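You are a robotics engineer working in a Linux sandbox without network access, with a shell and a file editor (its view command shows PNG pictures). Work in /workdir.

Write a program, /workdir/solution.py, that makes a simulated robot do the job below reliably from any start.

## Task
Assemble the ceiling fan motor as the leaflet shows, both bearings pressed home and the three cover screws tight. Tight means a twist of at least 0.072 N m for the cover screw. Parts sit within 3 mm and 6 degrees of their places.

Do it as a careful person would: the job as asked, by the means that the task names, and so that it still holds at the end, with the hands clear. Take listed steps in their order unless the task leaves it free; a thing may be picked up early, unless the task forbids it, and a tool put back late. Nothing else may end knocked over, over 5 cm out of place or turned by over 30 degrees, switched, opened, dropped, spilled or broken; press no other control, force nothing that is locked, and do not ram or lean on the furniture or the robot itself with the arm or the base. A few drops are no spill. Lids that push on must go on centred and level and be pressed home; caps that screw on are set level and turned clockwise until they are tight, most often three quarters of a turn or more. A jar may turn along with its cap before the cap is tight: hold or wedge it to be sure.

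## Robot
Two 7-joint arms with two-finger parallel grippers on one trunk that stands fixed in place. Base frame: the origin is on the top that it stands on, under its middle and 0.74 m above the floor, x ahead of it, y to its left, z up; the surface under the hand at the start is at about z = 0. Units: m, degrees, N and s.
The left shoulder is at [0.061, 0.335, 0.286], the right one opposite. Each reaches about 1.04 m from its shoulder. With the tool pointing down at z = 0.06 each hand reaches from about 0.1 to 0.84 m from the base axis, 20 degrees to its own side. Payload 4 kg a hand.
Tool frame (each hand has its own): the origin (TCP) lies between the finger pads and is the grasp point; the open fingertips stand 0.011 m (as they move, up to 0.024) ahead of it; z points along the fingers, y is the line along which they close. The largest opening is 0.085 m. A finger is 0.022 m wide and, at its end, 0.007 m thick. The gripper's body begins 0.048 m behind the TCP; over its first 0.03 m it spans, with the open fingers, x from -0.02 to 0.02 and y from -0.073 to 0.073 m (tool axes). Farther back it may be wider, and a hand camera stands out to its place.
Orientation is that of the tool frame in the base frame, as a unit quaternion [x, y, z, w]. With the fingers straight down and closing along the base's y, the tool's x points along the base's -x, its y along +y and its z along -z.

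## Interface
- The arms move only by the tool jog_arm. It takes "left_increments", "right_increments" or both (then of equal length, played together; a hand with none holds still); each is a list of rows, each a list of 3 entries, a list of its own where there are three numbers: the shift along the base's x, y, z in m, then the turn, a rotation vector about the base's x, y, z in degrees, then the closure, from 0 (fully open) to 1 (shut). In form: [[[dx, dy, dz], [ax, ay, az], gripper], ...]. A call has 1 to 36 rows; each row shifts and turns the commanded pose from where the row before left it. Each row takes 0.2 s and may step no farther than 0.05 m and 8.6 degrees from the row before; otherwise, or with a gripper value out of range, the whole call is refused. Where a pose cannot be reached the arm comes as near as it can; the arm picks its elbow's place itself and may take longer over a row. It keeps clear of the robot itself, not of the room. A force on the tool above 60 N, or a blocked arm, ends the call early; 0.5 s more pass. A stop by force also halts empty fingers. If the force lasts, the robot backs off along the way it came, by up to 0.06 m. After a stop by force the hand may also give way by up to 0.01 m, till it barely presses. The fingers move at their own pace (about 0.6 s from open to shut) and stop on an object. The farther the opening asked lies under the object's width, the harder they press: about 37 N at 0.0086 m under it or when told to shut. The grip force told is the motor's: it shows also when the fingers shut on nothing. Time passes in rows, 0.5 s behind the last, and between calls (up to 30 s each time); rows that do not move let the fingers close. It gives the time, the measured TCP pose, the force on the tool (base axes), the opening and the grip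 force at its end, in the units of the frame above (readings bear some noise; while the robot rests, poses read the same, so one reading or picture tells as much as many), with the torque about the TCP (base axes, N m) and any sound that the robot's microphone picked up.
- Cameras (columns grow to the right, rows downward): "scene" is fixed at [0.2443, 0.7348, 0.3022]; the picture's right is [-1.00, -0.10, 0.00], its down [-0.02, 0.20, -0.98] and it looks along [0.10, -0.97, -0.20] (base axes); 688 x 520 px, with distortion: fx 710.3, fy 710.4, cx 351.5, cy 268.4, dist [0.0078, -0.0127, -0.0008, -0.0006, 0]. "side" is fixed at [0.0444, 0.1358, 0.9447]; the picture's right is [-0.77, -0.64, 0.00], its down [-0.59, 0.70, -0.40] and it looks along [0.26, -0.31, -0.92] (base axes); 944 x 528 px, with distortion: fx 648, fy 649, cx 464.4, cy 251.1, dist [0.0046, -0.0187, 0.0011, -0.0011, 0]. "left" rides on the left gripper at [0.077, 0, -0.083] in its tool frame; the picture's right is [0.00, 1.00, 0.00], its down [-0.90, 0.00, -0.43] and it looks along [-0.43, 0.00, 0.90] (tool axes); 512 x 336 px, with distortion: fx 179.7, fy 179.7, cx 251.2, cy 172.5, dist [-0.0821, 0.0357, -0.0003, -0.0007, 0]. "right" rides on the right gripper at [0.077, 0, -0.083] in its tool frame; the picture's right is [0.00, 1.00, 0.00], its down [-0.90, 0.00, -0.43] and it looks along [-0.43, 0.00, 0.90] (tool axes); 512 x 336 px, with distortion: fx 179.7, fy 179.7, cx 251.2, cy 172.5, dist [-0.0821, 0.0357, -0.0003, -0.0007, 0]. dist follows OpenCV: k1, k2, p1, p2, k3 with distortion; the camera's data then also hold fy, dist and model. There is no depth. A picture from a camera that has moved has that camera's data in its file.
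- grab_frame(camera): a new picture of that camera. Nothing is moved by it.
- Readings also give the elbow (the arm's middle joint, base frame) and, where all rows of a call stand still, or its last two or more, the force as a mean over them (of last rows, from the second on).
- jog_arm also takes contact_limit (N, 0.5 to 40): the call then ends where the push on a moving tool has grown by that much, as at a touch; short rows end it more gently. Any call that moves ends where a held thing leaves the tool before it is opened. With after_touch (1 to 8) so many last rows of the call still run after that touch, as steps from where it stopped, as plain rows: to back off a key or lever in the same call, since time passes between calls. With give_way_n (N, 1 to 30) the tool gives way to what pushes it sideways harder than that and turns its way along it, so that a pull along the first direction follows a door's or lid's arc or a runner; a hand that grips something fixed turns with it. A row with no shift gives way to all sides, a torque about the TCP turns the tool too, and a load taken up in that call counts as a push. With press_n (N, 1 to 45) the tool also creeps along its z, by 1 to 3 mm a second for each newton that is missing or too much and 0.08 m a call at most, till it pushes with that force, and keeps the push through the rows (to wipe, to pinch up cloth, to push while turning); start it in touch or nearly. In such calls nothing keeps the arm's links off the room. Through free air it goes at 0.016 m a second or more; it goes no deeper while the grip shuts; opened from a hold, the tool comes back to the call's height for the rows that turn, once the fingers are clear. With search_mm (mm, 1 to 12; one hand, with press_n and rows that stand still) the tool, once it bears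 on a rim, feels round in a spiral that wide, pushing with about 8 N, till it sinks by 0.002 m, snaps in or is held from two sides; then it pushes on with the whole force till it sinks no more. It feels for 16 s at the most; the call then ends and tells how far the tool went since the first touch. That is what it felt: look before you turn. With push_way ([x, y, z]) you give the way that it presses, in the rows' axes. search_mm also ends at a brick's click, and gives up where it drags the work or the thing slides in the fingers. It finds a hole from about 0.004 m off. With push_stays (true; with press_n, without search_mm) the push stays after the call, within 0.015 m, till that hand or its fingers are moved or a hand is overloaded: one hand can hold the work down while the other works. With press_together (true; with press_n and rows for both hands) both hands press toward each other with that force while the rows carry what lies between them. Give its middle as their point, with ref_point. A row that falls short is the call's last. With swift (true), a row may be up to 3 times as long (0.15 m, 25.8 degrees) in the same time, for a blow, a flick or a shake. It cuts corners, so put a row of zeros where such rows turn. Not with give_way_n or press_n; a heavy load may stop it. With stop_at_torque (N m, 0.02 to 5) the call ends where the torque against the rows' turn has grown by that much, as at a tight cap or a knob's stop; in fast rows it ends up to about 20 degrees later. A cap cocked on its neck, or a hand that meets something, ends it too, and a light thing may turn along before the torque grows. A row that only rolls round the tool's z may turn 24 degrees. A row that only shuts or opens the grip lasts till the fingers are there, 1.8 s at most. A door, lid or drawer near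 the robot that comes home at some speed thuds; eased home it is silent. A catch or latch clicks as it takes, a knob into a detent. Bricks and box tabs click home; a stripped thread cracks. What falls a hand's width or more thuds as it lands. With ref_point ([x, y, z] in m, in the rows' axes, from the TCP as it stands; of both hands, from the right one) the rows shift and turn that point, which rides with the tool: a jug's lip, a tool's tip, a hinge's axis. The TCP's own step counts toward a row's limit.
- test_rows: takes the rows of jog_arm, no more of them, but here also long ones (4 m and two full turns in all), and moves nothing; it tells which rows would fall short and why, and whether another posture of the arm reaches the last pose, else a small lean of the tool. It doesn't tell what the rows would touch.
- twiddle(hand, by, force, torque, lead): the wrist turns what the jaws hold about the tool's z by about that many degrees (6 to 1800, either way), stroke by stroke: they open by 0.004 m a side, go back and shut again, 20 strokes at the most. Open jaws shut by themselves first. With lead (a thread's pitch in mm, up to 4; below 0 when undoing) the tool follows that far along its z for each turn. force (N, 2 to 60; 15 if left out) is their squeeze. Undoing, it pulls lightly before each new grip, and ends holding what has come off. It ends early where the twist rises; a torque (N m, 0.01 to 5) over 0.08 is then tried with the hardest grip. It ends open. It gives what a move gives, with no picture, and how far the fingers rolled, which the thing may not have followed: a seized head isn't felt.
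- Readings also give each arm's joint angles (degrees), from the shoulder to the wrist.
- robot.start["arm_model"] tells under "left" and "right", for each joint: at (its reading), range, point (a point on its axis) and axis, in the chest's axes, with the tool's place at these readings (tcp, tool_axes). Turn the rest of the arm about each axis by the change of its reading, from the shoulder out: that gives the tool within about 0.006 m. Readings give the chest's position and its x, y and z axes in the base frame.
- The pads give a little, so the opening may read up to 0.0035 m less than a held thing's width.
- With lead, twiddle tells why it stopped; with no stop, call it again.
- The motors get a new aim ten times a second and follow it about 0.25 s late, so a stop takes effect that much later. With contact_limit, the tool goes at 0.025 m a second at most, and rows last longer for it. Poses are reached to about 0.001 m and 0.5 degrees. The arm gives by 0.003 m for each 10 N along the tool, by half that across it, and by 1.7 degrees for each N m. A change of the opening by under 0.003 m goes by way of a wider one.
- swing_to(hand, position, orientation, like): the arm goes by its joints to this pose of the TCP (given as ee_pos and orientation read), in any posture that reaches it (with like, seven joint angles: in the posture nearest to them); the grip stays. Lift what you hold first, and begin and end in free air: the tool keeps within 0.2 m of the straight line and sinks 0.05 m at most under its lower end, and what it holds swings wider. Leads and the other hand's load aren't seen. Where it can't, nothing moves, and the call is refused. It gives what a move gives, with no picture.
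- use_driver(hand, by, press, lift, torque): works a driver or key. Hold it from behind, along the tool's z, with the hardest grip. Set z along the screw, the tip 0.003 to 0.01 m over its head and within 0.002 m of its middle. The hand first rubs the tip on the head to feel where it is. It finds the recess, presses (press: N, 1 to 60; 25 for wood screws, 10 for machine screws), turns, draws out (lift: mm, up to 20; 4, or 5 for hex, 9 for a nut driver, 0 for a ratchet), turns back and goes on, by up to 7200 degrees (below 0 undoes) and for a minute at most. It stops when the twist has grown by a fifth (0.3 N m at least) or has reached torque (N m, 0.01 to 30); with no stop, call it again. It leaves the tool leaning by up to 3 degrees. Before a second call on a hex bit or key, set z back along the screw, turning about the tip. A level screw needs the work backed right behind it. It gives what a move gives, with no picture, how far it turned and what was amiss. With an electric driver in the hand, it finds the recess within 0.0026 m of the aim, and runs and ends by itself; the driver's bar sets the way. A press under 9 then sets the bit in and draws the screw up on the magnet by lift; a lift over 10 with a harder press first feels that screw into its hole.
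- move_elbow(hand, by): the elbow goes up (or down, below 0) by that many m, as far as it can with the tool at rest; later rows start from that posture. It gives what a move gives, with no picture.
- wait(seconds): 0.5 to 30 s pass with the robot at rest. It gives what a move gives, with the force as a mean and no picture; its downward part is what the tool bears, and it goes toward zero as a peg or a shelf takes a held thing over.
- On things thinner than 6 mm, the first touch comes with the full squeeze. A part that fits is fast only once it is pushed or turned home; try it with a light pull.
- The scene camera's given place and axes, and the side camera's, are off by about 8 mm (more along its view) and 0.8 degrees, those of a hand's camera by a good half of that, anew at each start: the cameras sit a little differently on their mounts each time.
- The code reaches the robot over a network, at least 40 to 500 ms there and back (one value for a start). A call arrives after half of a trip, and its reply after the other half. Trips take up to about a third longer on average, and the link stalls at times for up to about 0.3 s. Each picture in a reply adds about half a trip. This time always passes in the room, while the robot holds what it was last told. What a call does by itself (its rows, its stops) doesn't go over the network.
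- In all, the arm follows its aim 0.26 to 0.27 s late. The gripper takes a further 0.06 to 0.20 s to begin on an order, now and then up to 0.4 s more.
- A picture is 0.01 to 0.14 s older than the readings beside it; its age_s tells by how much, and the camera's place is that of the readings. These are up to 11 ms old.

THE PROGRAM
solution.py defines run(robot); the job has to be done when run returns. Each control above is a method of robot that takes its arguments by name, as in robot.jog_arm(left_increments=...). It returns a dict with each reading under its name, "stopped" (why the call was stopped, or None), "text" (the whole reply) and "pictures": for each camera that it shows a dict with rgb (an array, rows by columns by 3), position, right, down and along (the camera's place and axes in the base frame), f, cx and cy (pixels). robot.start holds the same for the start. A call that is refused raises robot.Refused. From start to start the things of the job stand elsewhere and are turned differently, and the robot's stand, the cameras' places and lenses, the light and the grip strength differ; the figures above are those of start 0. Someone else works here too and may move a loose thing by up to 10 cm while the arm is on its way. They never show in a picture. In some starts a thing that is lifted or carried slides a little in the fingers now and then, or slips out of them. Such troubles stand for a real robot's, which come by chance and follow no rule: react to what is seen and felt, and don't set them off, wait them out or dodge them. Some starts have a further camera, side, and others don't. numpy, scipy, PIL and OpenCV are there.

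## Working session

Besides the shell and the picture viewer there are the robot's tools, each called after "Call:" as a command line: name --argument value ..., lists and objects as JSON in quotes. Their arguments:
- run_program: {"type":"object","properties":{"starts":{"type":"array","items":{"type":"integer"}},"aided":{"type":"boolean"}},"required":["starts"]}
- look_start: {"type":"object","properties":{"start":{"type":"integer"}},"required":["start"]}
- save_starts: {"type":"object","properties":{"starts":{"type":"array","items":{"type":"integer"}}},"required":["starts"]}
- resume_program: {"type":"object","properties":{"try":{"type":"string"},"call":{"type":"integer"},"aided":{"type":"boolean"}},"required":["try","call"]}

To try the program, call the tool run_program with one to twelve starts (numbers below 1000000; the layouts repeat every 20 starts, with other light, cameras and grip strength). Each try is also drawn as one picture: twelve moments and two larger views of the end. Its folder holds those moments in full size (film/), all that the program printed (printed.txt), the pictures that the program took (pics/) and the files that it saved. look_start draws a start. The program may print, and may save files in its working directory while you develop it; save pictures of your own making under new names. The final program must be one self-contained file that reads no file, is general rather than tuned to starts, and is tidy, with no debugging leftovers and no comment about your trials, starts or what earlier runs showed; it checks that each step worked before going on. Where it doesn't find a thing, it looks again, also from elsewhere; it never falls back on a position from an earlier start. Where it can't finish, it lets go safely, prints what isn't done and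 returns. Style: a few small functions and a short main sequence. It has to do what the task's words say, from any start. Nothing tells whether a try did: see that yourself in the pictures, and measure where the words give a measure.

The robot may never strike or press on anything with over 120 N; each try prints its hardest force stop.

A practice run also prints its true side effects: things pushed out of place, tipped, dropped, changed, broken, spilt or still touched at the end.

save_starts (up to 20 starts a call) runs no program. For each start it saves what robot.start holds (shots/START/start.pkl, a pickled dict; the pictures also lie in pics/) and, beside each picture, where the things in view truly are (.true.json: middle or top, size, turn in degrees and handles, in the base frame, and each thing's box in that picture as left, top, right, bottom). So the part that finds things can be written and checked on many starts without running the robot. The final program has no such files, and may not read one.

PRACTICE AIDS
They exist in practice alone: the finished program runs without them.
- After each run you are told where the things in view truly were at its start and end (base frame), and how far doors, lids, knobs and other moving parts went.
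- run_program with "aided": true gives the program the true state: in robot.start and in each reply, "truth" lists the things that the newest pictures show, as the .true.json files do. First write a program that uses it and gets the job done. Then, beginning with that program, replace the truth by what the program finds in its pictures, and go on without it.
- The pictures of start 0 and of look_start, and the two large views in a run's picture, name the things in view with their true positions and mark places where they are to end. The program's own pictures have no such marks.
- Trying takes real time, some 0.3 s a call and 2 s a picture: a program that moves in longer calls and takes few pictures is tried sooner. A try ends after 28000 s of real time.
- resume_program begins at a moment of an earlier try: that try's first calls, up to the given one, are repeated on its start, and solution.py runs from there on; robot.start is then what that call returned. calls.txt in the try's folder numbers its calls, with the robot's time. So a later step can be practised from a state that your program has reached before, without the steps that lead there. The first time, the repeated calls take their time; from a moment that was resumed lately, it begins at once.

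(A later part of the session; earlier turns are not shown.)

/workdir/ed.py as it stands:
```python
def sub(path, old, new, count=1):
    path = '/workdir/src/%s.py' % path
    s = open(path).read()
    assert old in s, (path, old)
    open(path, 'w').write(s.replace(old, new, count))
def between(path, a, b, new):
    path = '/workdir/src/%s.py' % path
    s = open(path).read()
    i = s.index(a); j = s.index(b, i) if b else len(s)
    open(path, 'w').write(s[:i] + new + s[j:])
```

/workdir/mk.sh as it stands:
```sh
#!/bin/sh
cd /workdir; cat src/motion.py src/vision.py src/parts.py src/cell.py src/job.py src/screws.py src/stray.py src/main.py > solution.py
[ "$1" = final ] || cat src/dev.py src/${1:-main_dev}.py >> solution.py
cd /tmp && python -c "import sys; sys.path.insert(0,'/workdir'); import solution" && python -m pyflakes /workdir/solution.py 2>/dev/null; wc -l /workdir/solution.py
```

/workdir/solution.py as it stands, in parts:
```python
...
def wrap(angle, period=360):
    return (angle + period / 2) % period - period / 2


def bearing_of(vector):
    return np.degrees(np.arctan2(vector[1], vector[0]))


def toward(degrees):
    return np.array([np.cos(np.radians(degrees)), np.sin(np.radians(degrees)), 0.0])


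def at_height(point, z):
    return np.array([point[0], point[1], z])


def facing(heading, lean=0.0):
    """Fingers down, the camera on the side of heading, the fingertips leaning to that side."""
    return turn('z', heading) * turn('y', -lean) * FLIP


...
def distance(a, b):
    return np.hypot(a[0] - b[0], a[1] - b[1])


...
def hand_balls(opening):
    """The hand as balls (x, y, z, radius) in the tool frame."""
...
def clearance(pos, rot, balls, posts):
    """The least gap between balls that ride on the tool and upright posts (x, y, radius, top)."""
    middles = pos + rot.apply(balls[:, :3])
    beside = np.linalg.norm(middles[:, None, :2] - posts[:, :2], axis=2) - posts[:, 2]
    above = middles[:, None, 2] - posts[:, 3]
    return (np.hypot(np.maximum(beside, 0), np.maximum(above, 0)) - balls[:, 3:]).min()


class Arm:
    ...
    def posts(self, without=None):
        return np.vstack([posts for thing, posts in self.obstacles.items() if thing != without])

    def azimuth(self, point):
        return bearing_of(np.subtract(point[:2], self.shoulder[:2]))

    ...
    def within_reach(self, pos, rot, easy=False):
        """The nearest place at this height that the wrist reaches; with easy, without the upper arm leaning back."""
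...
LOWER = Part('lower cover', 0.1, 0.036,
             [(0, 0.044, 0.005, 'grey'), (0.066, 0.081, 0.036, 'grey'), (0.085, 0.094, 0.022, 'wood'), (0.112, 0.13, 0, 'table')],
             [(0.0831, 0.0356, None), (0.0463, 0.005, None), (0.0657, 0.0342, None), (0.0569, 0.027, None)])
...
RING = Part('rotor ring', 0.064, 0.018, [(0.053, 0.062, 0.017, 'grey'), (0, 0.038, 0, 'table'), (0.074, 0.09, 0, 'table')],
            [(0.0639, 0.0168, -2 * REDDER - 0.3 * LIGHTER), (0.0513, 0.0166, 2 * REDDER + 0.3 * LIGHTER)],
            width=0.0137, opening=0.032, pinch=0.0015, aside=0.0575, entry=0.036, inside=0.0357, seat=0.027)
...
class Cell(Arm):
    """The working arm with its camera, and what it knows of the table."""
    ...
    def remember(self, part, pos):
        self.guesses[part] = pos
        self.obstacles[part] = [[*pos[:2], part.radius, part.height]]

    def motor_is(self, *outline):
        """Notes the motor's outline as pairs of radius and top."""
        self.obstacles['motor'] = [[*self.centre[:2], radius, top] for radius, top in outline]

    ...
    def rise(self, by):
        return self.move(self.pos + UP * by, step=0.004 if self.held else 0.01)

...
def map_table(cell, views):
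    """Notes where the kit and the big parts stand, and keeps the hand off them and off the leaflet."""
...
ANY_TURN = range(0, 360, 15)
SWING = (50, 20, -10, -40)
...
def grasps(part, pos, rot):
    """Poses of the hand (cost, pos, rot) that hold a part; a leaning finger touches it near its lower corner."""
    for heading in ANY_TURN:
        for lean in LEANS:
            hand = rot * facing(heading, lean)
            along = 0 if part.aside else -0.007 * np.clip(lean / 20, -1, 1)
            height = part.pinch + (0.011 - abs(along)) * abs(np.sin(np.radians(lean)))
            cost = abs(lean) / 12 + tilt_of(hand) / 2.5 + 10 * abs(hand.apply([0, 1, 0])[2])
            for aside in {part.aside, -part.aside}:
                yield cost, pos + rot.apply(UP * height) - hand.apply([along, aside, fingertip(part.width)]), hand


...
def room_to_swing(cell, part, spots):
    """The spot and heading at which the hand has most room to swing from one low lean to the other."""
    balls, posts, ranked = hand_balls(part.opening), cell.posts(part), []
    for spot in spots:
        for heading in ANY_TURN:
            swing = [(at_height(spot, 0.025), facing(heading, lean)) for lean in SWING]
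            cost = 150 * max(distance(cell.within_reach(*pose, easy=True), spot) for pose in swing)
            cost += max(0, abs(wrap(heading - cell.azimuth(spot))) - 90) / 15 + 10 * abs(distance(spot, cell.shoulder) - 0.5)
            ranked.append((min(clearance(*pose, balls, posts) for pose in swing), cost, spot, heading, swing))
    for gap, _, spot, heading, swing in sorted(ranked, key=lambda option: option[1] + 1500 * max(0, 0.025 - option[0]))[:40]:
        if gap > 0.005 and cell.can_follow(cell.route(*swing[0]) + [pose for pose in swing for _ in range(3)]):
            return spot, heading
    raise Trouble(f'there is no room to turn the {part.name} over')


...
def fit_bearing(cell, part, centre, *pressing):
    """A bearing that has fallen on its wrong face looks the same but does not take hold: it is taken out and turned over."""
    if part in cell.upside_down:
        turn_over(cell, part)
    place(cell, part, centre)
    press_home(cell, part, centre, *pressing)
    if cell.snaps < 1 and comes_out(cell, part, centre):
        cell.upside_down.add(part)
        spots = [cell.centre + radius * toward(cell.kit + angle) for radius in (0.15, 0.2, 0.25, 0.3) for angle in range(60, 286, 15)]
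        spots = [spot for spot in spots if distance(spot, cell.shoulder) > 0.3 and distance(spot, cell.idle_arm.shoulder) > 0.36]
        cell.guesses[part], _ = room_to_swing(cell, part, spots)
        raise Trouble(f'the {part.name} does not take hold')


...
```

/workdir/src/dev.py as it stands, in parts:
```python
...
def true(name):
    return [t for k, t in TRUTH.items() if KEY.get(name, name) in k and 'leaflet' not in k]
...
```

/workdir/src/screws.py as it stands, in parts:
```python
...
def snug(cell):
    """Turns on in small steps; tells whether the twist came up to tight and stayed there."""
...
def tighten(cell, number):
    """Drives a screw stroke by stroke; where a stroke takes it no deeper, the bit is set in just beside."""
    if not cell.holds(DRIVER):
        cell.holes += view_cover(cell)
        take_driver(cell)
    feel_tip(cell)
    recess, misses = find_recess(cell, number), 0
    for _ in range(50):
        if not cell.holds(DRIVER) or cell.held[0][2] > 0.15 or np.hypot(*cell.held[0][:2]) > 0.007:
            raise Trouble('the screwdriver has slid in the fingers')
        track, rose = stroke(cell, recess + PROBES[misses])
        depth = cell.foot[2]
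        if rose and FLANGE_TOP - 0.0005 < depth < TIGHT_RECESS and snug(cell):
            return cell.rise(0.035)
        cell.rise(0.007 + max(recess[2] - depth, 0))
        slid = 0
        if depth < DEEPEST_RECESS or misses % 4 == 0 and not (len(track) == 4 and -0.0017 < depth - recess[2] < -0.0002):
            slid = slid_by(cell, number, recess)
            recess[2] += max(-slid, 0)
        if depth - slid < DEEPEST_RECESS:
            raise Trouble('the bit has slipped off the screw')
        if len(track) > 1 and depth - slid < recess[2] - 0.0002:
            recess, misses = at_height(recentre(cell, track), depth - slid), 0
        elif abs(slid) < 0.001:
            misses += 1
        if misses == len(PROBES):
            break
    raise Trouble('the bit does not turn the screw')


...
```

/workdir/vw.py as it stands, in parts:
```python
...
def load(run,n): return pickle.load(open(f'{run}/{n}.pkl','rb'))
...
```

```bash
cd /workdir && python - <<'E'
from ed import *
sub('job',"""        for heading in ANY_TURN:
            swing = [(at_height(spot, 0.025), facing(heading, lean)) for lean in SWING]
            cost = 150 * max(distance(cell.within_reach(*pose, easy=True), spot) for pose in swing)
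            cost += max(0, abs(wrap(heading - cell.azimuth(spot))) - 90) / 15 + 10 * abs(distance(spot, cell.shoulder) - 0.5)
            ranked.append((min(clearance(*pose, balls, posts) for pose in swing), cost, spot, heading, swing))
""","""        nearer = at_height(spot, 0.07) - 0.025 * toward(cell.azimuth(spot))
        for heading in cell.azimuth(spot) + np.arange(-120, 121, 10):
            swing = [(at_height(spot, 0.025), facing(heading, lean)) for lean in SWING]
            if all(distance(cell.within_reach(nearer, rot), nearer) < 1e-4 for _, rot in swing):
                gap = min(clearance(*pose, balls, posts) for pose in swing)
                ranked.append((abs(distance(spot, cell.shoulder) - 0.5) + 50 * max(0, 0.04 - gap), gap, spot, heading, swing))
""")
sub('job',"for gap, _, spot, heading, swing in sorted(ranked, key=lambda option: option[1] + 1500 * max(0, 0.025 - option[0]))[:40]:","for _, gap, spot, heading, swing in sorted(ranked, key=lambda option: option[0])[:40]:")
sub('job',"""        spots = [cell.centre + radius * toward(cell.kit + angle) for radius in (0.15, 0.2, 0.25, 0.3) for angle in range(60, 286, 15)]
        spots = [spot for spot in spots if distance(spot, cell.shoulder) > 0.3 and distance(spot, cell.idle_arm.shoulder) > 0.36]
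        cell.guesses[part], _ = room_to_swing(cell, part, spots)
""","""        spots = [cell.centre + radius * toward(cell.kit + angle) for radius in (0.15, 0.19, 0.23) for angle in range(60, 271, 15)]
        cell.guesses[part], _ = room_to_swing(cell, part, [spot for spot in spots if distance(spot, cell.shoulder) > 0.28])
""")
E
./mk.sh final; ls shots/200 shots/200/pics; cat > t79.py <<'E'
import pickle, json, glob, sys, numpy as np
import solution as S
from multiprocessing import Pool
def one(n):
    st = pickle.load(open(f'shots/{n}/start.pkl','rb'))
    T = {}
    for f in glob.glob(f'shots/{n}/**/*.true.json', recursive=True):
        d = json.load(open(f)); d = d if isinstance(d, list) else d.get('things', list(d.values())[0])
        for t in d: T[t['name']] = np.array(t.get('centre') or t.get('middle') or t.get('top'))
    class R: start = st
    out = []
    for part in (S.BLACK, S.RED):
        c = S.Cell(R); c.can_follow = lambda p: True; c.route = lambda *a: []
        try:
            c.centre = S.at_height(T['lower motor cover'], 0)
            for p, k in ((S.DRIVER,'yellow screwdriver'),(S.UPPER,'upper motor cover'),(S.SEAL,'grey dust seal')) + (((S.RING,'rotor ring'),(S.STATOR,'wound stator'),(S.RED,'large red bearing')) if part is S.BLACK else ()):
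                if k in T: c.remember(p, T[k])
            old = S.sightings; S.sightings = lambda *a: []
            S.map_table(c, []); S.sightings = old
        except Exception as e: return n, 'missing', str(e)
        if part is S.RED: c.motor_is((S.LOWER.radius, S.RING.seat + S.RING.height), (0.01, S.SHAFT_TOP))
        spots = [c.centre + r * S.toward(c.kit + a) for r in (0.15, 0.19, 0.23) for a in range(60, 271, 15)]
        try:
            s, h = S.room_to_swing(c, part, [s for s in spots if S.distance(s, c.shoulder) > 0.28])
            gap = min(S.clearance(S.at_height(s, .025), S.facing(h, l), S.hand_balls(part.opening), c.posts(part)) for l in S.SWING)
            out.append('ang %d r %.2f dist %.2f roll %d gap %d blk %.2f' % (S.wrap(S.bearing_of(s-c.centre)-c.kit-180)+180, S.distance(s,c.centre), S.distance(s, c.shoulder), h - c.azimuth(s), 1000*gap, S.distance(s, T.get('stator block', np.ones(3)*9))))
        except S.Trouble: out.append('NO ROOM')
    return n, out
for r in Pool(8).map(one, range(200, 220)): print(*r)
E
timeout 100 python t79.py
```

```text
1516 /workdir/solution.py
shots/200:
pics
start.pkl

shots/200/pics:
000_left.json
000_left.png
000_left.true.json
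000_right.json
000_right.png
000_right.true.json
000_scene.json
000_scene.png
000_scene.true.json
000_side.json
000_side.png
000_side.true.json
200 ['ang 119 r 0.23 dist 0.49 roll 20 gap 12 blk 0.43', 'ang 119 r 0.23 dist 0.49 roll 20 gap 21 blk 0.43']
201 ['ang 119 r 0.23 dist 0.49 roll 20 gap 25 blk 0.49', 'ang 119 r 0.23 dist 0.49 roll 20 gap 21 blk 0.49']
202 ['ang 255 r 0.19 dist 0.34 roll 70 gap 12 blk 0.17', 'ang 270 r 0.23 dist 0.41 roll 90 gap 39 blk 0.15']
203 missing the screwdriver is not to be seen
204 ['ang 135 r 0.23 dist 0.44 roll 40 gap 14 blk 0.45', 'ang 270 r 0.23 dist 0.30 roll -60 gap 25 blk 0.09']
205 ['ang 150 r 0.23 dist 0.38 roll 50 gap 6 blk 0.44', 'ang 270 r 0.23 dist 0.30 roll -60 gap 24 blk 0.10']
206 ['ang 165 r 0.19 dist 0.30 roll 110 gap 26 blk 12.76', 'ang 225 r 0.23 dist 0.50 roll -120 gap 41 blk 12.75']
207 ['NO ROOM', 'ang 270 r 0.23 dist 0.41 roll 90 gap 39 blk 12.92']
208 ['NO ROOM', 'ang 270 r 0.23 dist 0.41 roll 90 gap 39 blk 0.14']
209 ['ang 180 r 0.23 dist 0.33 roll -70 gap 42 blk 0.38', 'ang 240 r 0.23 dist 0.55 roll -120 gap 45 blk 0.19']
210 ['ang 119 r 0.23 dist 0.49 roll 20 gap 25 blk 0.46', 'ang 119 r 0.23 dist 0.49 roll -20 gap 25 blk 0.46']
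211 ['ang 135 r 0.23 dist 0.44 roll 40 gap 14 blk 0.43', 'ang 119 r 0.23 dist 0.49 roll 20 gap 21 blk 0.44']
212 ['ang 135 r 0.23 dist 0.43 roll -90 gap 13 blk 0.45', 'ang 135 r 0.23 dist 0.43 roll -90 gap 13 blk 0.45']
213 ['ang 119 r 0.23 dist 0.49 roll 20 gap 20 blk 0.46', 'ang 270 r 0.23 dist 0.30 roll -60 gap 25 blk 0.10']
214 ['ang 180 r 0.23 dist 0.33 roll -70 gap 42 blk 0.38', 'ang 225 r 0.23 dist 0.50 roll 50 gap 40 blk 0.26']
215 ['ang 135 r 0.23 dist 0.44 roll -90 gap 12 blk 0.48', 'ang 119 r 0.23 dist 0.49 roll 20 gap 21 blk 0.49']
216 ['ang 119 r 0.23 dist 0.49 roll 20 gap 13 blk 0.48', 'ang 270 r 0.23 dist 0.30 roll -60 gap 24 blk 0.11']
217 missing 'lower motor cover'
218 ['ang 120 r 0.23 dist 0.44 roll -100 gap 11 blk 0.48', 'ang 120 r 0.23 dist 0.44 roll -100 gap 10 blk 0.48']
219 ['ang 119 r 0.19 dist 0.46 roll -80 gap 7 blk 0.43', 'ang 119 r 0.23 dist 0.48 roll -90 gap 20 blk 0.47']
```

```bash
cd /workdir && python - <<'E'
from ed import *
sub('screws',"""and snug(cell):
            return cell.rise(0.035)""","""and snug(cell):
            print(f"Screw {number + 1} is tight at {cell.reading[cell.side + '_ft_torque'][2]:.2f} N m.")
            return cell.rise(0.035)""")
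E
./mk.sh final; python lint.py solution.py | grep -v "unused local"; mkdir -p old/src045 && cp src/*.py old/src045/ && cp solution.py old/solution045.py; grep -n "open(\|pickle\|truth\|import " solution.py; sed -n 1,32p src/screws.py; grep -n "undefined\|builtins" lint.py | head -3
```

```text
1517 /workdir/solution.py
unused globals ['partial', 'set_screw', 'tighten']
5:from contextlib import suppress
6:from dataclasses import dataclass
7:from functools import partial
9:import cv2
10:import numpy as np
11:from scipy.ndimage import gaussian_filter, gaussian_filter1d, grey_dilation, grey_erosion
12:from scipy.optimize import least_squares
13:from scipy.spatial.transform import Rotation as Rot


FLANGE_TOP = 0.0429
DEEPEST_RECESS, TIGHT_RECESS, LOOSE_RECESS = 0.0435, 0.0458, 0.0496
PROBES = np.vstack([np.zeros((2, 3)), circle_points(0.0018, 0, 6)[[0, 2, 4, 1, 3, 5]]])
STROKE_START, TIGHT_TWIST = 135, 0.12


def hole_at(cell, number, z):
    """One of the three screw holes; the first faces away from the screw block."""
    return at_height(cell.centre, z) + HOLE_CIRCLE * toward(cell.holes + 120 * number)


def find_screw(cell, view, slot):
    """The foot of the screw that stands in that slot of the block."""
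    paleness, head = pale_spot_near(view, cell.in_kit(BLOCK_AWAY, slot, BLOCK_TOP - SLOT_DEPTH + HEAD))
    if paleness < 0.04:
        raise Trouble('the screw is not to be seen in the block')
    return fit_circles([view], SCREW.circles, head - UP * HEAD, LEVEL, slack(0.001), (2, 1.5, 1.5))[0]


def find_block(cell):
    """Measures the block by its three screws; the screwdriver's hole lies in line with them."""
    cell.travel(cell.in_kit(BLOCK_AWAY - 0.03, SLOTS[1], 0.21), facing(cell.kit + cell.variation / 2))
    view = cell.look()
    first, middle, last = (find_screw(cell, view, slot) for slot in SLOTS)
    if abs(distance(first, last) - SLOTS[0] + SLOTS[2]) > 0.002 or distance(first + last, 2 * middle) > 0.003:
        raise Trouble('the screws in the block do not show clearly')
    middle = (first + middle + last) / 3
    cell.kit = bearing_of(middle - cell.centre) - bearing_of([BLOCK_AWAY, SLOTS[1]])
    cell.holder = middle + (HOLDER_ASIDE - SLOTS[1]) * toward(cell.kit + 90)

1:import ast,sys,builtins,symtable
9:            if s.get_name() not in defined and not hasattr(builtins,s.get_name()): print('undefined',s.get_name(),'in',t.get_name())
```

Call:
run_program --starts '[301,302,303,306,309,312,313,316,318,325,330,337]'

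```text
start 301: the program ran to its end; ended at 1504 s after 947 calls; force stops 0; side effects: none; picture: runs/045_start301/film.png
truly, at the start (base frame, m): rotor ring middle [0.204, -0.28, 0.009], turned 20.0 degrees; wound stator middle [0.448, -0.332, 0.061], turned -109.0 degrees; upper motor cover middle [0.419, 0.141, 0.021], turned -74.0 degrees; grey dust seal middle [0.465, -0.225, 0.005], turned -128.0 degrees; small black bearing middle [0.24, 0.102, 0.005], turned -173.0 degrees; large red bearing middle [0.204, -0.091, 0.006], turned -160.0 degrees; cover screw middle [0.505, -0.035, 0.041], turned -90.0 degrees; cover screw middle [0.505, -0.065, 0.041], turned -90.0 degrees; cover screw middle [0.505, -0.095, 0.041], turned -90.0 degrees; yellow screwdriver middle [0.505, -0.128, 0.083], turned -90.0 degrees; stator block middle [0.448, -0.332, 0.008], turned -109.0 degrees; yellow sleeve middle [0.32, 0.31, 0.03], turned -90.0 degrees; black sleeve middle [0.32, 0.35, 0.03], turned -90.0 degrees; ceiling fan motor leaflet middle [0.637, -0.08, 0.133], turned -90.0 degrees; lower motor cover middle [0.36, -0.08, 0.018], turned -90.0 degrees; red sleeve middle [0.32, 0.39, 0.03], turned -90.0 degrees
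truly, at the end (base frame, m): rotor ring middle [0.36, -0.081, 0.036], turned 49.0 degrees; wound stator middle [0.36, -0.081, 0.066], turned -59.0 degrees; upper motor cover middle [0.36, -0.081, 0.057], turned -92.0 degrees; grey dust seal middle [0.361, -0.081, 0.083], turned -98.0 degrees; small black bearing middle [0.36, -0.081, 0.013], turned 169.0 degrees; large red bearing middle [0.36, -0.081, 0.06], turned -131.0 degrees; cover screw middle [0.286, -0.078, 0.038], turned 158.0 degrees; cover screw middle [0.395, -0.146, 0.038], turned 98.0 degrees; cover screw middle [0.399, -0.018, 0.038], turned -143.0 degrees; yellow screwdriver middle [0.502, -0.129, 0.082], turned -77.0 degrees; lower motor cover middle [0.36, -0.081, 0.018], turned -92.0 degrees; ceiling fan motor leaflet middle [0.637, -0.08, 0.133], turned -90.0 degrees; stator block middle [0.447, -0.331, 0.008], turned -108.0 degrees; large stator middle [0.36, 0.57, 0.061], turned -90.0 degrees
Screw 1 is tight at 0.17 N m.
Screw 2 is tight at 0.17 N m.
Screw 3 is tight at 0.14 N m.
The motor is assembled.

start 302: the program ran to its end; ended at 1582 s after 1024 calls; force stops 0; side effects: none; picture: runs/045_start302/film.png
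truly, at the start (base frame, m): rotor ring middle [0.187, -0.592, 0.009], turned 164.0 degrees; wound stator middle [0.459, -0.609, 0.056], turned -86.0 degrees; upper motor cover middle [0.423, -0.142, 0.021], turned -79.0 degrees; grey dust seal middle [0.151, -0.381, 0.005], turned 120.0 degrees; small black bearing middle [0.288, -0.184, 0.005], turned 179.0 degrees; large red bearing middle [0.207, -0.23, 0.006], turned -36.0 degrees; cover screw middle [0.505, -0.335, 0.041], turned -90.0 degrees; cover screw middle [0.505, -0.365, 0.041], turned -90.0 degrees; cover screw middle [0.505, -0.395, 0.041], turned -90.0 degrees; yellow screwdriver middle [0.505, -0.428, 0.083], turned -90.0 degrees; yellow sleeve middle [0.32, 0.01, 0.03], turned -90.0 degrees; black sleeve middle [0.32, 0.05, 0.03], turned -90.0 degrees; red sleeve middle [0.32, 0.09, 0.03], turned -90.0 degrees; shielded bearing middle [0.44, 0.1, 0.005], turned -90.0 degrees; sleeve rack middle [0.32, 0.07, 0.014], turned -90.0 degrees; lower motor cover middle [0.36, -0.38, 0.018], turned -90.0 degrees
truly, at the end (base frame, m): rotor ring middle [0.36, -0.38, 0.036], turned -137.0 degrees; wound stator middle [0.36, -0.38, 0.066], turned 7.0 degrees; upper motor cover middle [0.36, -0.38, 0.057], turned -92.0 degrees; grey dust seal middle [0.36, -0.38, 0.083], turned -179.0 degrees; small black bearing middle [0.36, -0.38, 0.013], turned 162.0 degrees; large red bearing middle [0.36, -0.38, 0.06], turned -54.0 degrees; cover screw middle [0.286, -0.377, 0.038], turned 152.0 degrees; cover screw middle [0.394, -0.446, 0.038], turned 99.0 degrees; cover screw middle [0.399, -0.318, 0.038], turned -162.0 degrees; yellow screwdriver middle [0.503, -0.429, 0.083], turned -76.0 degrees; lower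 motor cover middle [0.36, -0.38, 0.018], turned -92.0 degrees; stator block middle [0.473, -0.518, 0.008], turned -91.0 degrees; ceiling fan motor leaflet middle [0.637, -0.38, 0.133], turned -90.0 degrees
Screw 1 is tight at 0.16 N m.
Trouble: the screwdriver has slid in the fingers
Screw 2 is tight at 0.14 N m.
Screw 3 is tight at 0.20 N m.
The motor is assembled.

start 303: the program ran to its end; ended at 1637 s after 984 calls; force stops 0; side effects: none; picture: runs/045_start303/film.png
truly, at the start (base frame, m): rotor ring middle [0.57, -0.62, 0.009], turned 57.0 degrees; wound stator middle [0.703, -0.347, 0.056], turned -118.0 degrees; upper motor cover middle [0.375, -0.161, 0.021], turned 57.0 degrees; grey dust seal middle [0.591, -0.45, 0.005], turned -77.0 degrees; small black bearing middle [0.345, -0.43, 0.005], turned 101.0 degrees; large red bearing middle [0.439, -0.487, 0.006], turned -173.0 degrees; cover screw middle [0.594, -0.163, 0.041], turned -45.0 degrees; cover screw middle [0.615, -0.184, 0.041], turned -45.0 degrees; cover screw middle [0.636, -0.205, 0.041], turned -45.0 degrees; yellow sleeve middle [0.219, -0.049, 0.03], turned -45.0 degrees; black sleeve middle [0.191, -0.021, 0.03], turned -45.0 degrees; red sleeve middle [0.163, 0.007, 0.03], turned -45.0 degrees; sleeve rack middle [0.177, -0.007, 0.014], turned -45.0 degrees; shielded bearing middle [0.24, 0.099, 0.005], turned -45.0 degrees; blue sleeve middle [0.134, 0.035, 0.03], turned -45.0 degrees; yellow screwdriver middle [0.66, -0.228, 0.083], turned -45.0 degrees
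truly, at the end (base frame, m): rotor ring middle [0.523, -0.298, 0.036], turned 87.0 degrees; wound stator middle [0.523, -0.298, 0.066], turned -77.0 degrees; upper motor cover middle [0.523, -0.298, 0.057], turned 75.0 degrees; grey dust seal middle [0.522, -0.298, 0.083], turned -33.0 degrees; small black bearing middle [0.523, -0.298, 0.013], turned 115.0 degrees; large red bearing middle [0.523, -0.298, 0.06], turned -157.0 degrees; cover screw middle [0.47, -0.35, 0.038], turned -159.0 degrees; cover screw middle [0.594, -0.318, 0.038], turned 151.0 degrees; cover screw middle [0.504, -0.226, 0.038], turned -101.0 degrees; yellow screwdriver middle [0.663, -0.232, 0.082], turned -45.0 degrees; lower motor cover middle [0.523, -0.298, 0.018], turned -45.0 degrees; ceiling fan motor leaflet middle [0.708, -0.094, 0.133], turned -45.0 degrees; stator leaflet middle [0.257, 0.356, 0.133], turned -45.0 degrees; stator block middle [0.752, -0.396, 0.008], turned -39.0 degrees; shielded bearing middle [0.24, 0.099, 0.005], turned -45.0 degrees
Screw 1 is tight at 0.19 N m.
Screw 2 is tight at 0.17 N m.
Screw 3 is tight at 0.19 N m.
The motor is assembled.

start 306: the program ran to its end; ended at 1614 s after 915 calls; force stops 0; side effects: none; picture: runs/045_start306/film.png
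truly, at the start (base frame, m): rotor ring middle [0.518, -0.592, 0.009], turned -89.0 degrees; wound stator middle [0.765, -0.431, 0.056], turned 93.0 degrees; upper motor cover middle [0.409, -0.138, 0.021], turned -137.0 degrees; grey dust seal middle [0.375, -0.49, 0.005], turned -91.0 degrees; small black bearing middle [0.212, -0.141, 0.005], turned 47.0 degrees; large red bearing middle [0.276, -0.241, 0.006], turned -8.0 degrees; lower motor cover middle [0.523, -0.297, 0.018], turned -45.0 degrees; yellow screwdriver middle [0.66, -0.228, 0.083], turned -45.0 degrees; ceiling fan motor leaflet middle [0.715, -0.098, 0.133], turned -44.0 degrees; stator block middle [0.714, -0.366, 0.008], turned -44.0 degrees; yellow sleeve middle [0.219, -0.049, 0.03], turned -45.0 degrees; black sleeve middle [0.191, -0.021, 0.03], turned -45.0 degrees; shielded bearing middle [0.24, 0.099, 0.005], turned -45.0 degrees; red sleeve middle [0.163, 0.007, 0.03], turned -45.0 degrees
truly, at the end (base frame, m): rotor ring middle [0.523, -0.298, 0.036], turned -59.0 degrees; wound stator middle [0.523, -0.298, 0.066], turned 130.0 degrees; upper motor cover middle [0.523, -0.298, 0.057], turned -164.0 degrees; grey dust seal middle [0.524, -0.298, 0.083], turned -60.0 degrees; small black bearing middle [0.523, -0.297, 0.013], turned -12.0 degrees; large red bearing middle [0.523, -0.298, 0.06], turned -38.0 degrees; yellow screwdriver middle [0.658, -0.23, 0.083], turned -45.0 degrees; lower motor cover middle [0.523, -0.297, 0.018], turned -44.0 degrees; ceiling fan motor leaflet middle [0.715, -0.098, 0.133], turned -44.0 degrees; stator block middle [0.714, -0.366, 0.008], turned -44.0 degrees; stator leaflet middle [0.257, 0.356, 0.133], turned -45.0 degrees; shielded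 bearing middle [0.24, 0.099, 0.005], turned -45.0 degrees
Screw 1 is tight at 0.17 N m.
Screw 2 is tight at 0.16 N m.
Screw 3 is tight at 0.16 N m.
The motor is assembled.

start 309: the program ran to its end; ended at 1806 s after 987 calls; force stops 0; side effects: none; picture: runs/045_start309/film.png
truly, at the start (base frame, m): rotor ring middle [0.589, -0.619, 0.009], turned -111.0 degrees; wound stator middle [0.736, -0.399, 0.061], turned -35.0 degrees; upper motor cover middle [0.385, -0.112, 0.021], turned -34.0 degrees; grey dust seal middle [0.495, -0.445, 0.005], turned -78.0 degrees; small black bearing middle [0.311, -0.337, 0.005], turned 167.0 degrees; large red bearing middle [0.221, -0.361, 0.006], turned 129.0 degrees; cover screw middle [0.594, -0.162, 0.041], turned -45.0 degrees; cover screw middle [0.615, -0.184, 0.041], turned -45.0 degrees; cover screw middle [0.636, -0.205, 0.041], turned -45.0 degrees; yellow screwdriver middle [0.66, -0.228, 0.083], turned -45.0 degrees; ceiling fan motor leaflet middle [0.717, -0.1, 0.133], turned -43.0 degrees; lower motor cover middle [0.523, -0.297, 0.018], turned -45.0 degrees; yellow sleeve middle [0.219, -0.049, 0.03], turned -45.0 degrees; stator block middle [0.736, -0.399, 0.008], turned -35.0 degrees; black sleeve middle [0.191, -0.021, 0.03], turned -45.0 degrees
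truly, at the end (base frame, m): rotor ring middle [0.522, -0.297, 0.036], turned -81.0 degrees; wound stator middle [0.522, -0.297, 0.066], turned -36.0 degrees; upper motor cover middle [0.522, -0.297, 0.057], turned -46.0 degrees; grey dust seal middle [0.522, -0.297, 0.083], turned -153.0 degrees; small black bearing middle [0.522, -0.297, 0.013], turned 166.0 degrees; cover screw middle [0.469, -0.349, 0.038], turned -162.0 degrees; cover screw middle [0.593, -0.318, 0.038], turned 144.0 degrees; yellow screwdriver middle [0.662, -0.228, 0.083], turned -60.0 degrees; lower motor cover middle [0.522, -0.297, 0.018], turned -46.0 degrees; ceiling fan motor leaflet middle [0.717, -0.1, 0.133], turned -43.0 degrees; stator leaflet middle [0.257, 0.356, 0.133], turned -45.0 degrees; stator block middle [0.735, -0.397, 0.008], turned -35.0 degrees; shielded bearing middle [0.24, 0.099, 0.005], turned -45.0 degrees
Trouble: stopped in row 7 (right hand): the held thing left the tool; the commanded pose is now the measured one
Screw 1 is tight at 0.19 N m.
Screw 2 is tight at 0.15 N m.
Screw 3 is tight at 0.13 N m.
The motor is assembled.

start 312: the program ran to its end; ended at 1652 s after 991 calls; force stops 0; side effects: none; picture: runs/045_start312/film.png
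truly, at the start (base frame, m): rotor ring middle [0.236, -0.296, 0.009], turned -176.0 degrees; wound stator middle [0.412, -0.309, 0.056], turned 176.0 degrees; upper motor cover middle [0.367, 0.162, 0.021], turned -178.0 degrees; grey dust seal middle [0.139, -0.133, 0.005], turned 1.0 degrees; small black bearing middle [0.187, 0.049, 0.005], turned 10.0 degrees; large red bearing middle [0.121, 0.116, 0.006], turned 130.0 degrees; cover screw middle [0.505, -0.035, 0.041], turned -90.0 degrees; cover screw middle [0.505, -0.065, 0.041], turned -90.0 degrees; cover screw middle [0.505, -0.095, 0.041], turned -90.0 degrees; yellow screwdriver middle [0.505, -0.128, 0.083], turned -90.0 degrees; stator block middle [0.47, -0.272, 0.008], turned -116.0 degrees; ceiling fan motor leaflet middle [0.637, -0.08, 0.133], turned -90.0 degrees; lower motor cover middle [0.36, -0.08, 0.018], turned -90.0 degrees; yellow sleeve middle [0.32, 0.31, 0.03], turned -90.0 degrees; black sleeve middle [0.32, 0.35, 0.03], turned -90.0 degrees; red sleeve middle [0.32, 0.39, 0.03], turned -90.0 degrees
truly, at the end (base frame, m): rotor ring middle [0.36, -0.081, 0.036], turned -160.0 degrees; wound stator middle [0.359, -0.081, 0.066], turned -162.0 degrees; upper motor cover middle [0.359, -0.081, 0.057], turned 148.0 degrees; grey dust seal middle [0.359, -0.081, 0.083], turned -14.0 degrees; small black bearing middle [0.359, -0.081, 0.013], turned -22.0 degrees; large red bearing middle [0.359, -0.081, 0.06], turned 83.0 degrees; cover screw middle [0.394, -0.146, 0.038], turned 94.0 degrees; cover screw middle [0.398, -0.018, 0.038], turned -154.0 degrees; yellow screwdriver middle [0.505, -0.129, 0.083], turned -89.0 degrees; lower motor cover middle [0.359, -0.081, 0.018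], turned -92.0 degrees; ceiling fan motor leaflet middle [0.637, -0.08, 0.133], turned -90.0 degrees; stator block middle [0.47, -0.272, 0.008], turned -116.0 degrees; large stator middle [0.36, 0.57, 0.061], turned -90.0 degrees
Screw 1 is tight at 0.25 N m.
Screw 2 is tight at 0.16 N m.
Screw 3 is tight at 0.15 N m.
The motor is assembled.

start 313: the program ran to its end; ended at 1707 s after 1055 calls; force stops 0; side effects: none; picture: runs/045_start313/film.png
truly, at the start (base frame, m): rotor ring middle [0.223, -0.257, 0.009], turned -6.0 degrees; wound stator middle [0.374, -0.277, 0.056], turned -25.0 degrees; upper motor cover middle [0.408, 0.172, 0.021], turned -76.0 degrees; grey dust seal middle [0.21, -0.078, 0.005], turned -77.0 degrees; small black bearing middle [0.239, 0.032, 0.005], turned -122.0 degrees; large red bearing middle [0.175, -0.015, 0.006], turned 17.0 degrees; cover screw middle [0.505, -0.035, 0.041], turned -90.0 degrees; cover screw middle [0.505, -0.065, 0.041], turned -90.0 degrees; cover screw middle [0.505, -0.095, 0.041], turned -90.0 degrees; yellow screwdriver middle [0.505, -0.128, 0.083], turned -90.0 degrees; stator block middle [0.461, -0.29, 0.008], turned -69.0 degrees; ceiling fan motor leaflet middle [0.637, -0.08, 0.133], turned -90.0 degrees; lower motor cover middle [0.36, -0.08, 0.018], turned -90.0 degrees; yellow sleeve middle [0.32, 0.31, 0.03], turned -90.0 degrees; black sleeve middle [0.32, 0.35, 0.03], turned -90.0 degrees; red sleeve middle [0.32, 0.39, 0.03], turned -90.0 degrees
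truly, at the end (base frame, m): rotor ring middle [0.361, -0.079, 0.036], turned 36.0 degrees; wound stator middle [0.361, -0.079, 0.066], turned 37.0 degrees; upper motor cover middle [0.361, -0.079, 0.057], turned -95.0 degrees; grey dust seal middle [0.361, -0.079, 0.083], turned -35.0 degrees; small black bearing middle [0.361, -0.08, 0.013], turned -137.0 degrees; large red bearing middle [0.361, -0.079, 0.06], turned -16.0 degrees; cover screw middle [0.287, -0.074, 0.038], turned 161.0 degrees; cover screw middle [0.392, -0.147, 0.038], turned 106.0 degrees; cover screw middle [0.403, -0.019, 0.038], turned -142.0 degrees; yellow screwdriver middle [0.508, -0.129, 0.082], turned -75.0 degrees; lower motor cover middle [0.361, -0.08, 0.018], turned -95.0 degrees; ceiling fan motor leaflet middle [0.637, -0.08, 0.133], turned -90.0 degrees; stator block middle [0.461, -0.29, 0.008], turned -69.0 degrees; large stator middle [0.36, 0.57, 0.061], turned -90.0 degrees
Trouble: the small black bearing has slid in the fingers
Trouble: the upper cover did not come up
Screw 1 is tight at 0.20 N m.
Screw 2 is tight at 0.13 N m.
Screw 3 is tight at 0.15 N m.
The motor is assembled.

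start 316: the program ran to its end; ended at 1826 s after 1247 calls; force stops 0; side effects: none; picture: runs/045_start316/film.png
truly, at the start (base frame, m): rotor ring middle [0.265, -0.278, 0.009], turned 110.0 degrees; wound stator middle [0.444, -0.237, 0.056], turned 82.0 degrees; upper motor cover middle [0.4, 0.162, 0.021], turned -75.0 degrees; grey dust seal middle [0.217, 0.024, 0.005], turned 15.0 degrees; small black bearing middle [0.194, -0.109, 0.005], turned 56.0 degrees; large red bearing middle [0.243, 0.078, 0.006], turned -85.0 degrees; cover screw middle [0.505, -0.035, 0.041], turned -90.0 degrees; cover screw middle [0.505, -0.065, 0.041], turned -90.0 degrees; cover screw middle [0.505, -0.095, 0.041], turned -90.0 degrees; yellow screwdriver middle [0.505, -0.128, 0.083], turned -90.0 degrees; lower motor cover middle [0.36, -0.08, 0.018], turned -90.0 degrees; yellow sleeve middle [0.32, 0.31, 0.03], turned -90.0 degrees; ceiling fan motor leaflet middle [0.638, -0.092, 0.133], turned -91.0 degrees; stator block middle [0.474, -0.308, 0.008], turned -101.0 degrees; black sleeve middle [0.32, 0.35, 0.03], turned -90.0 degrees; red sleeve middle [0.32, 0.39, 0.03], turned -90.0 degrees
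truly, at the end (base frame, m): rotor ring middle [0.359, -0.08, 0.036], turned -164.0 degrees; wound stator middle [0.359, -0.079, 0.066], turned -172.0 degrees; upper motor cover middle [0.359, -0.08, 0.057], turned -91.0 degrees; grey dust seal middle [0.359, -0.079, 0.083], turned -45.0 degrees; small black bearing middle [0.359, -0.08, 0.013], turned 71.0 degrees; large red bearing middle [0.359, -0.079, 0.06], turned -102.0 degrees; cover screw middle [0.285, -0.078, 0.038], turned 159.0 degrees; cover screw middle [0.395, -0.144, 0.038], turned 97.0 degrees; cover screw middle [0.397, -0.016, 0.038], turned -141.0 degrees; yellow screwdriver middle [0.502, -0.129, 0.082], turned -75.0 degrees; lower motor cover middle [0.359, -0.08, 0.018], turned -91.0 degrees; ceiling fan motor leaflet middle [0.638, -0.092, 0.133], turned -91.0 degrees; stator block middle [0.474, -0.308, 0.008], turned -101.0 degrees; large stator middle [0.36, 0.57, 0.061], turned -90.0 degrees
Trouble: the fingers met something beside the rotor ring
Screw 1 is tight at 0.16 N m.
Screw 2 is tight at 0.19 N m.
Trouble: the screwdriver has slid in the fingers
Screw 3 is tight at 0.15 N m.
The motor is assembled.

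start 318: the program ran to its end; ended at 1688 s after 955 calls; force stops 0; side effects: none; picture: runs/045_start318/film.png
truly, at the start (base frame, m): rotor ring middle [0.284, -0.361, 0.009], turned 135.0 degrees; wound stator middle [0.459, -0.361, 0.061], turned -65.0 degrees; upper motor cover middle [0.407, 0.113, 0.021], turned 100.0 degrees; grey dust seal middle [0.498, -0.235, 0.005], turned -34.0 degrees; small black bearing middle [0.434, -0.255, 0.005], turned -79.0 degrees; large red bearing middle [0.202, 0.173, 0.006], turned -172.0 degrees; cover screw middle [0.505, -0.085, 0.041], turned -90.0 degrees; cover screw middle [0.505, -0.115, 0.041], turned -90.0 degrees; cover screw middle [0.505, -0.145, 0.041], turned -90.0 degrees; ceiling fan motor leaflet middle [0.637, -0.13, 0.133], turned -90.0 degrees; yellow screwdriver middle [0.505, -0.178, 0.083], turned -90.0 degrees; stator block middle [0.459, -0.361, 0.008], turned -65.0 degrees; lower motor cover middle [0.36, -0.13, 0.018], turned -90.0 degrees; yellow sleeve middle [0.32, 0.26, 0.03], turned -90.0 degrees; shielded bearing middle [0.44, 0.35, 0.005], turned -90.0 degrees; black sleeve middle [0.32, 0.3, 0.03], turned -90.0 degrees
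truly, at the end (base frame, m): rotor ring middle [0.36, -0.13, 0.036], turned 165.0 degrees; wound stator middle [0.359, -0.13, 0.066], turned -36.0 degrees; upper motor cover middle [0.359, -0.13, 0.057], turned 150.0 degrees; grey dust seal middle [0.359, -0.13, 0.083], turned -50.0 degrees; small black bearing middle [0.36, -0.13, 0.013], turned -155.0 degrees; large red bearing middle [0.359, -0.13, 0.06], turned 165.0 degrees; cover screw middle [0.286, -0.13, 0.038], turned 144.0 degrees; cover screw middle [0.396, -0.195, 0.038], turned 100.0 degrees; cover screw middle [0.397, -0.066, 0.038], turned -155.0 degrees; yellow screwdriver middle [0.507, -0.178, 0.083], turned -75.0 degrees; lower motor cover middle [0.36, -0.13, 0.018], turned -90.0 degrees; ceiling fan motor leaflet middle [0.637, -0.13, 0.133], turned -90.0 degrees; stator block middle [0.458, -0.361, 0.008], turned -65.0 degrees; large stator middle [0.36, 0.52, 0.061], turned -90.0 degrees
Trouble: the large red bearing has moved
Screw 1 is tight at 0.17 N m.
Screw 2 is tight at 0.16 N m.
Screw 3 is tight at 0.19 N m.
The motor is assembled.

start 325: the program ran to its end; ended at 1565 s after 1011 calls; force stops 0; side effects: none; picture: runs/045_start325/film.png
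truly, at the start (base frame, m): rotor ring middle [0.218, -0.261, 0.009], turned -85.0 degrees; wound stator middle [0.445, -0.372, 0.056], turned 68.0 degrees; upper motor cover middle [0.287, 0.138, 0.021], turned 106.0 degrees; grey dust seal middle [0.435, -0.21, 0.005], turned -154.0 degrees; small black bearing middle [0.126, -0.057, 0.005], turned 20.0 degrees; large red bearing middle [0.212, -0.011, 0.006], turned 86.0 degrees; cover screw middle [0.505, -0.035, 0.041], turned -90.0 degrees; cover screw middle [0.505, -0.065, 0.041], turned -90.0 degrees; cover screw middle [0.505, -0.095, 0.041], turned -90.0 degrees; yellow screwdriver middle [0.505, -0.128, 0.083], turned -90.0 degrees; ceiling fan motor leaflet middle [0.637, -0.08, 0.133], turned -90.0 degrees; stator block middle [0.454, -0.292, 0.008], turned -94.0 degrees; lower motor cover middle [0.36, -0.08, 0.018], turned -90.0 degrees
truly, at the end (base frame, m): rotor ring middle [0.359, -0.08, 0.036], turned -13.0 degrees; wound stator middle [0.359, -0.08, 0.066], turned -161.0 degrees; upper motor cover middle [0.359, -0.08, 0.057], turned 30.0 degrees; grey dust seal middle [0.358, -0.08, 0.083], turned -79.0 degrees; small black bearing middle [0.359, -0.081, 0.013], turned 50.0 degrees; large red bearing middle [0.359, -0.08, 0.06], turned 130.0 degrees; cover screw middle [0.285, -0.08, 0.038], turned 159.0 degrees; cover screw middle [0.396, -0.017, 0.038], turned -169.0 degrees; yellow screwdriver middle [0.508, -0.129, 0.082], turned -76.0 degrees; lower motor cover middle [0.359, -0.081, 0.018], turned -90.0 degrees; ceiling fan motor leaflet middle [0.637, -0.08, 0.133], turned -90.0 degrees; stator block middle [0.454, -0.292, 0.008], turned -94.0 degrees; large stator middle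 [0.36, 0.57, 0.061], turned -90.0 degrees
Screw 1 is tight at 0.17 N m.
Screw 2 is tight at 0.21 N m.
Screw 3 is tight at 0.14 N m.
The motor is assembled.

start 330: the program ran to its end; ended at 1581 s after 1029 calls; force stops 0; side effects: none; picture: runs/045_start330/film.png
truly, at the start (base frame, m): rotor ring middle [0.269, -0.289, 0.009], turned -93.0 degrees; wound stator middle [0.444, -0.37, 0.056], turned -137.0 degrees; upper motor cover middle [0.431, 0.129, 0.021], turned 85.0 degrees; grey dust seal middle [0.149, -0.131, 0.005], turned 115.0 degrees; small black bearing middle [0.245, 0.244, 0.005], turned -71.0 degrees; large red bearing middle [0.262, 0.046, 0.006], turned 60.0 degrees; cover screw middle [0.505, -0.035, 0.041], turned -90.0 degrees; cover screw middle [0.505, -0.065, 0.041], turned -90.0 degrees; cover screw middle [0.505, -0.095, 0.041], turned -90.0 degrees; yellow screwdriver middle [0.505, -0.128, 0.083], turned -90.0 degrees; stator block middle [0.45, -0.29, 0.008], turned -90.0 degrees; ceiling fan motor leaflet middle [0.638, -0.077, 0.133], turned -90.0 degrees; lower motor cover middle [0.36, -0.08, 0.018], turned -90.0 degrees; yellow sleeve middle [0.32, 0.31, 0.03], turned -90.0 degrees; black sleeve middle [0.32, 0.35, 0.03], turned -90.0 degrees; red sleeve middle [0.32, 0.39, 0.03], turned -90.0 degrees
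truly, at the end (base frame, m): rotor ring middle [0.36, -0.079, 0.036], turned -93.0 degrees; wound stator middle [0.36, -0.079, 0.066], turned -7.0 degrees; upper motor cover middle [0.36, -0.079, 0.057], turned 30.0 degrees; grey dust seal middle [0.361, -0.079, 0.083], turned 102.0 degrees; small black bearing middle [0.36, -0.079, 0.013], turned -102.0 degrees; large red bearing middle [0.36, -0.079, 0.06], turned 49.0 degrees; cover screw middle [0.286, -0.079, 0.038], turned 158.0 degrees; cover screw middle [0.397, -0.015, 0.038], turned -140.0 degrees; yellow screwdriver middle [0.504, -0.129, 0.083], turned -75.0 degrees; lower motor cover middle [0.36, -0.079, 0.018], turned -90.0 degrees; ceiling fan motor leaflet middle [0.638, -0.077, 0.133], turned -90.0 degrees; stator block middle [0.45, -0.29, 0.008], turned -90.0 degrees; large stator middle [0.36, 0.57, 0.061], turned -90.0 degrees
Trouble: the large red bearing has moved
Trouble: stopped in row 8 (right hand): the held thing left the tool; the commanded pose is now the measured one
Screw 1 is tight at 0.18 N m.
Screw 2 is tight at 0.22 N m.
Screw 3 is tight at 0.14 N m.
The motor is assembled.

start 337: the program ran to its end; ended at 1948 s after 1101 calls; force stops 0; side effects: none; picture: runs/045_start337/film.png
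truly, at the start (base frame, m): rotor ring middle [0.456, -0.559, 0.009], turned -146.0 degrees; wound stator middle [0.717, -0.463, 0.058], turned 25.0 degrees; upper motor cover middle [0.374, -0.116, 0.021], turned -48.0 degrees; grey dust seal middle [0.407, -0.397, 0.005], turned 32.0 degrees; small black bearing middle [0.291, -0.273, 0.005], turned -140.0 degrees; large red bearing middle [0.309, -0.37, 0.006], turned -138.0 degrees; cover screw middle [0.594, -0.162, 0.041], turned -45.0 degrees; cover screw middle [0.615, -0.184, 0.041], turned -45.0 degrees; cover screw middle [0.636, -0.205, 0.041], turned -45.0 degrees; yellow screwdriver middle [0.66, -0.228, 0.083], turned -45.0 degrees; ceiling fan motor leaflet middle [0.719, -0.101, 0.133], turned -45.0 degrees; lower motor cover middle [0.523, -0.297, 0.018], turned -45.0 degrees; yellow sleeve middle [0.219, -0.049, 0.03], turned -45.0 degrees; black sleeve middle [0.191, -0.021, 0.03], turned -45.0 degrees; red sleeve middle [0.163, 0.007, 0.03], turned -45.0 degrees; shielded bearing middle [0.24, 0.099, 0.005], turned -45.0 degrees
truly, at the end (base frame, m): rotor ring middle [0.523, -0.297, 0.036], turned -117.0 degrees; wound stator middle [0.523, -0.297, 0.066], turned 39.0 degrees; upper motor cover middle [0.524, -0.297, 0.057], turned -46.0 degrees; grey dust seal middle [0.523, -0.297, 0.083], turned 1.0 degrees; small black bearing middle [0.523, -0.297, 0.013], turned -156.0 degrees; large red bearing middle [0.523, -0.297, 0.06], turned -122.0 degrees; cover screw middle [0.47, -0.348, 0.038], turned -160.0 degrees; cover screw middle [0.594, -0.318, 0.038], turned 136.0 degrees; cover screw middle [0.505, -0.225, 0.038], turned -99.0 degrees; yellow screwdriver middle [0.663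, -0.227, 0.082], turned -30.0 degrees; lower motor cover middle [0.523, -0.297, 0.018], turned -46.0 degrees; ceiling fan motor leaflet middle [0.719, -0.101, 0.133], turned -45.0 degrees; stator block middle [0.737, -0.375, 0.008], turned -46.0 degrees; stator leaflet middle [0.257, 0.356, 0.133], turned -45.0 degrees; shielded bearing middle [0.24, 0.099, 0.005], turned -45.0 degrees
Trouble: stopped in row 8 (right hand): the held thing left the tool; the commanded pose is now the measured one
Trouble: the upper cover has moved
Screw 1 is tight at 0.23 N m.
Screw 2 is tight at 0.15 N m.
Trouble: the screwdriver has slid in the fingers
Screw 3 is tight at 0.18 N m.
The motor is assembled.
```

```bash
cd /workdir; ls runs/045_start309 runs/045_start309/film; ls runs/045_start309/pics | wc -l; ls runs/045_start309/pics | grep png | tr '\n' ' '; for s in 301 309 330 337; do echo; echo $s; grep -n "swing_to" runs/045_start$s/calls.txt | tr '\n' ';'; done
```

```text
runs/045_start309:
calls.txt
film
film.png
pics
printed.txt
solution.py

runs/045_start309/film:
00_0s.png
01_56s.png
02_100s.png
03_161s.png
04_252s.png
05_392s.png
06_629s.png
07_776s.png
08_959s.png
09_1189s.png
10_1474s.png
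11_1806s.png
170
000_left.png 000_right.png 000_scene.png 000_side.png 008_right.png 012_right.png 016_right.png 020_right.png 024_right.png 029_right.png 034_right.png 039_right.png 044_right.png 049_right.png 054_right.png 060_right.png 065_right.png 069_right.png 074_right.png 079_right.png 094_right.png 099_right.png 1001_right.png 1006_right.png 1010_right.png 1014_right.png 1030_right.png 1034_right.png 129_right.png 133_right.png 138_right.png 142_right.png 159_right.png 164_right.png 215_right.png 219_right.png 224_right.png 228_right.png 232_right.png 237_right.png 254_right.png 258_right.png 286_right.png 291_right.png 295_right.png 299_right.png 313_right.png 317_right.png 343_right.png 348_right.png 352_right.png 356_right.png 373_right.png 384_right.png 389_right.png 393_right.png 397_right.png 409_right.png 414_right.png 441_right.png 446_right.png 449_right.png 452_right.png 455_right.png 458_right.png 493_right.png 496_right.png 499_right.png 502_right.png 551_right.png 554_right.png 557_right.png 560_right.png 591_right.png 595_right.png 599_right.png 621_right.png 626_right.png 739_right.png 744_right.png 847_right.png 852_right.png 976_right.png 993_right.png 997_right.png 
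301
3:3 15.2 s swing_to;
309
3:3 16.2 s swing_to;335:335 528.0 s swing_to;
330
3:3 15.5 s swing_to;278:278 363.3 s swing_to;371:371 483.0 s swing_to;
337
3:3 15.7 s swing_to;141:141 218.9 s swing_to;354:354 536.0 s swing_to;
```

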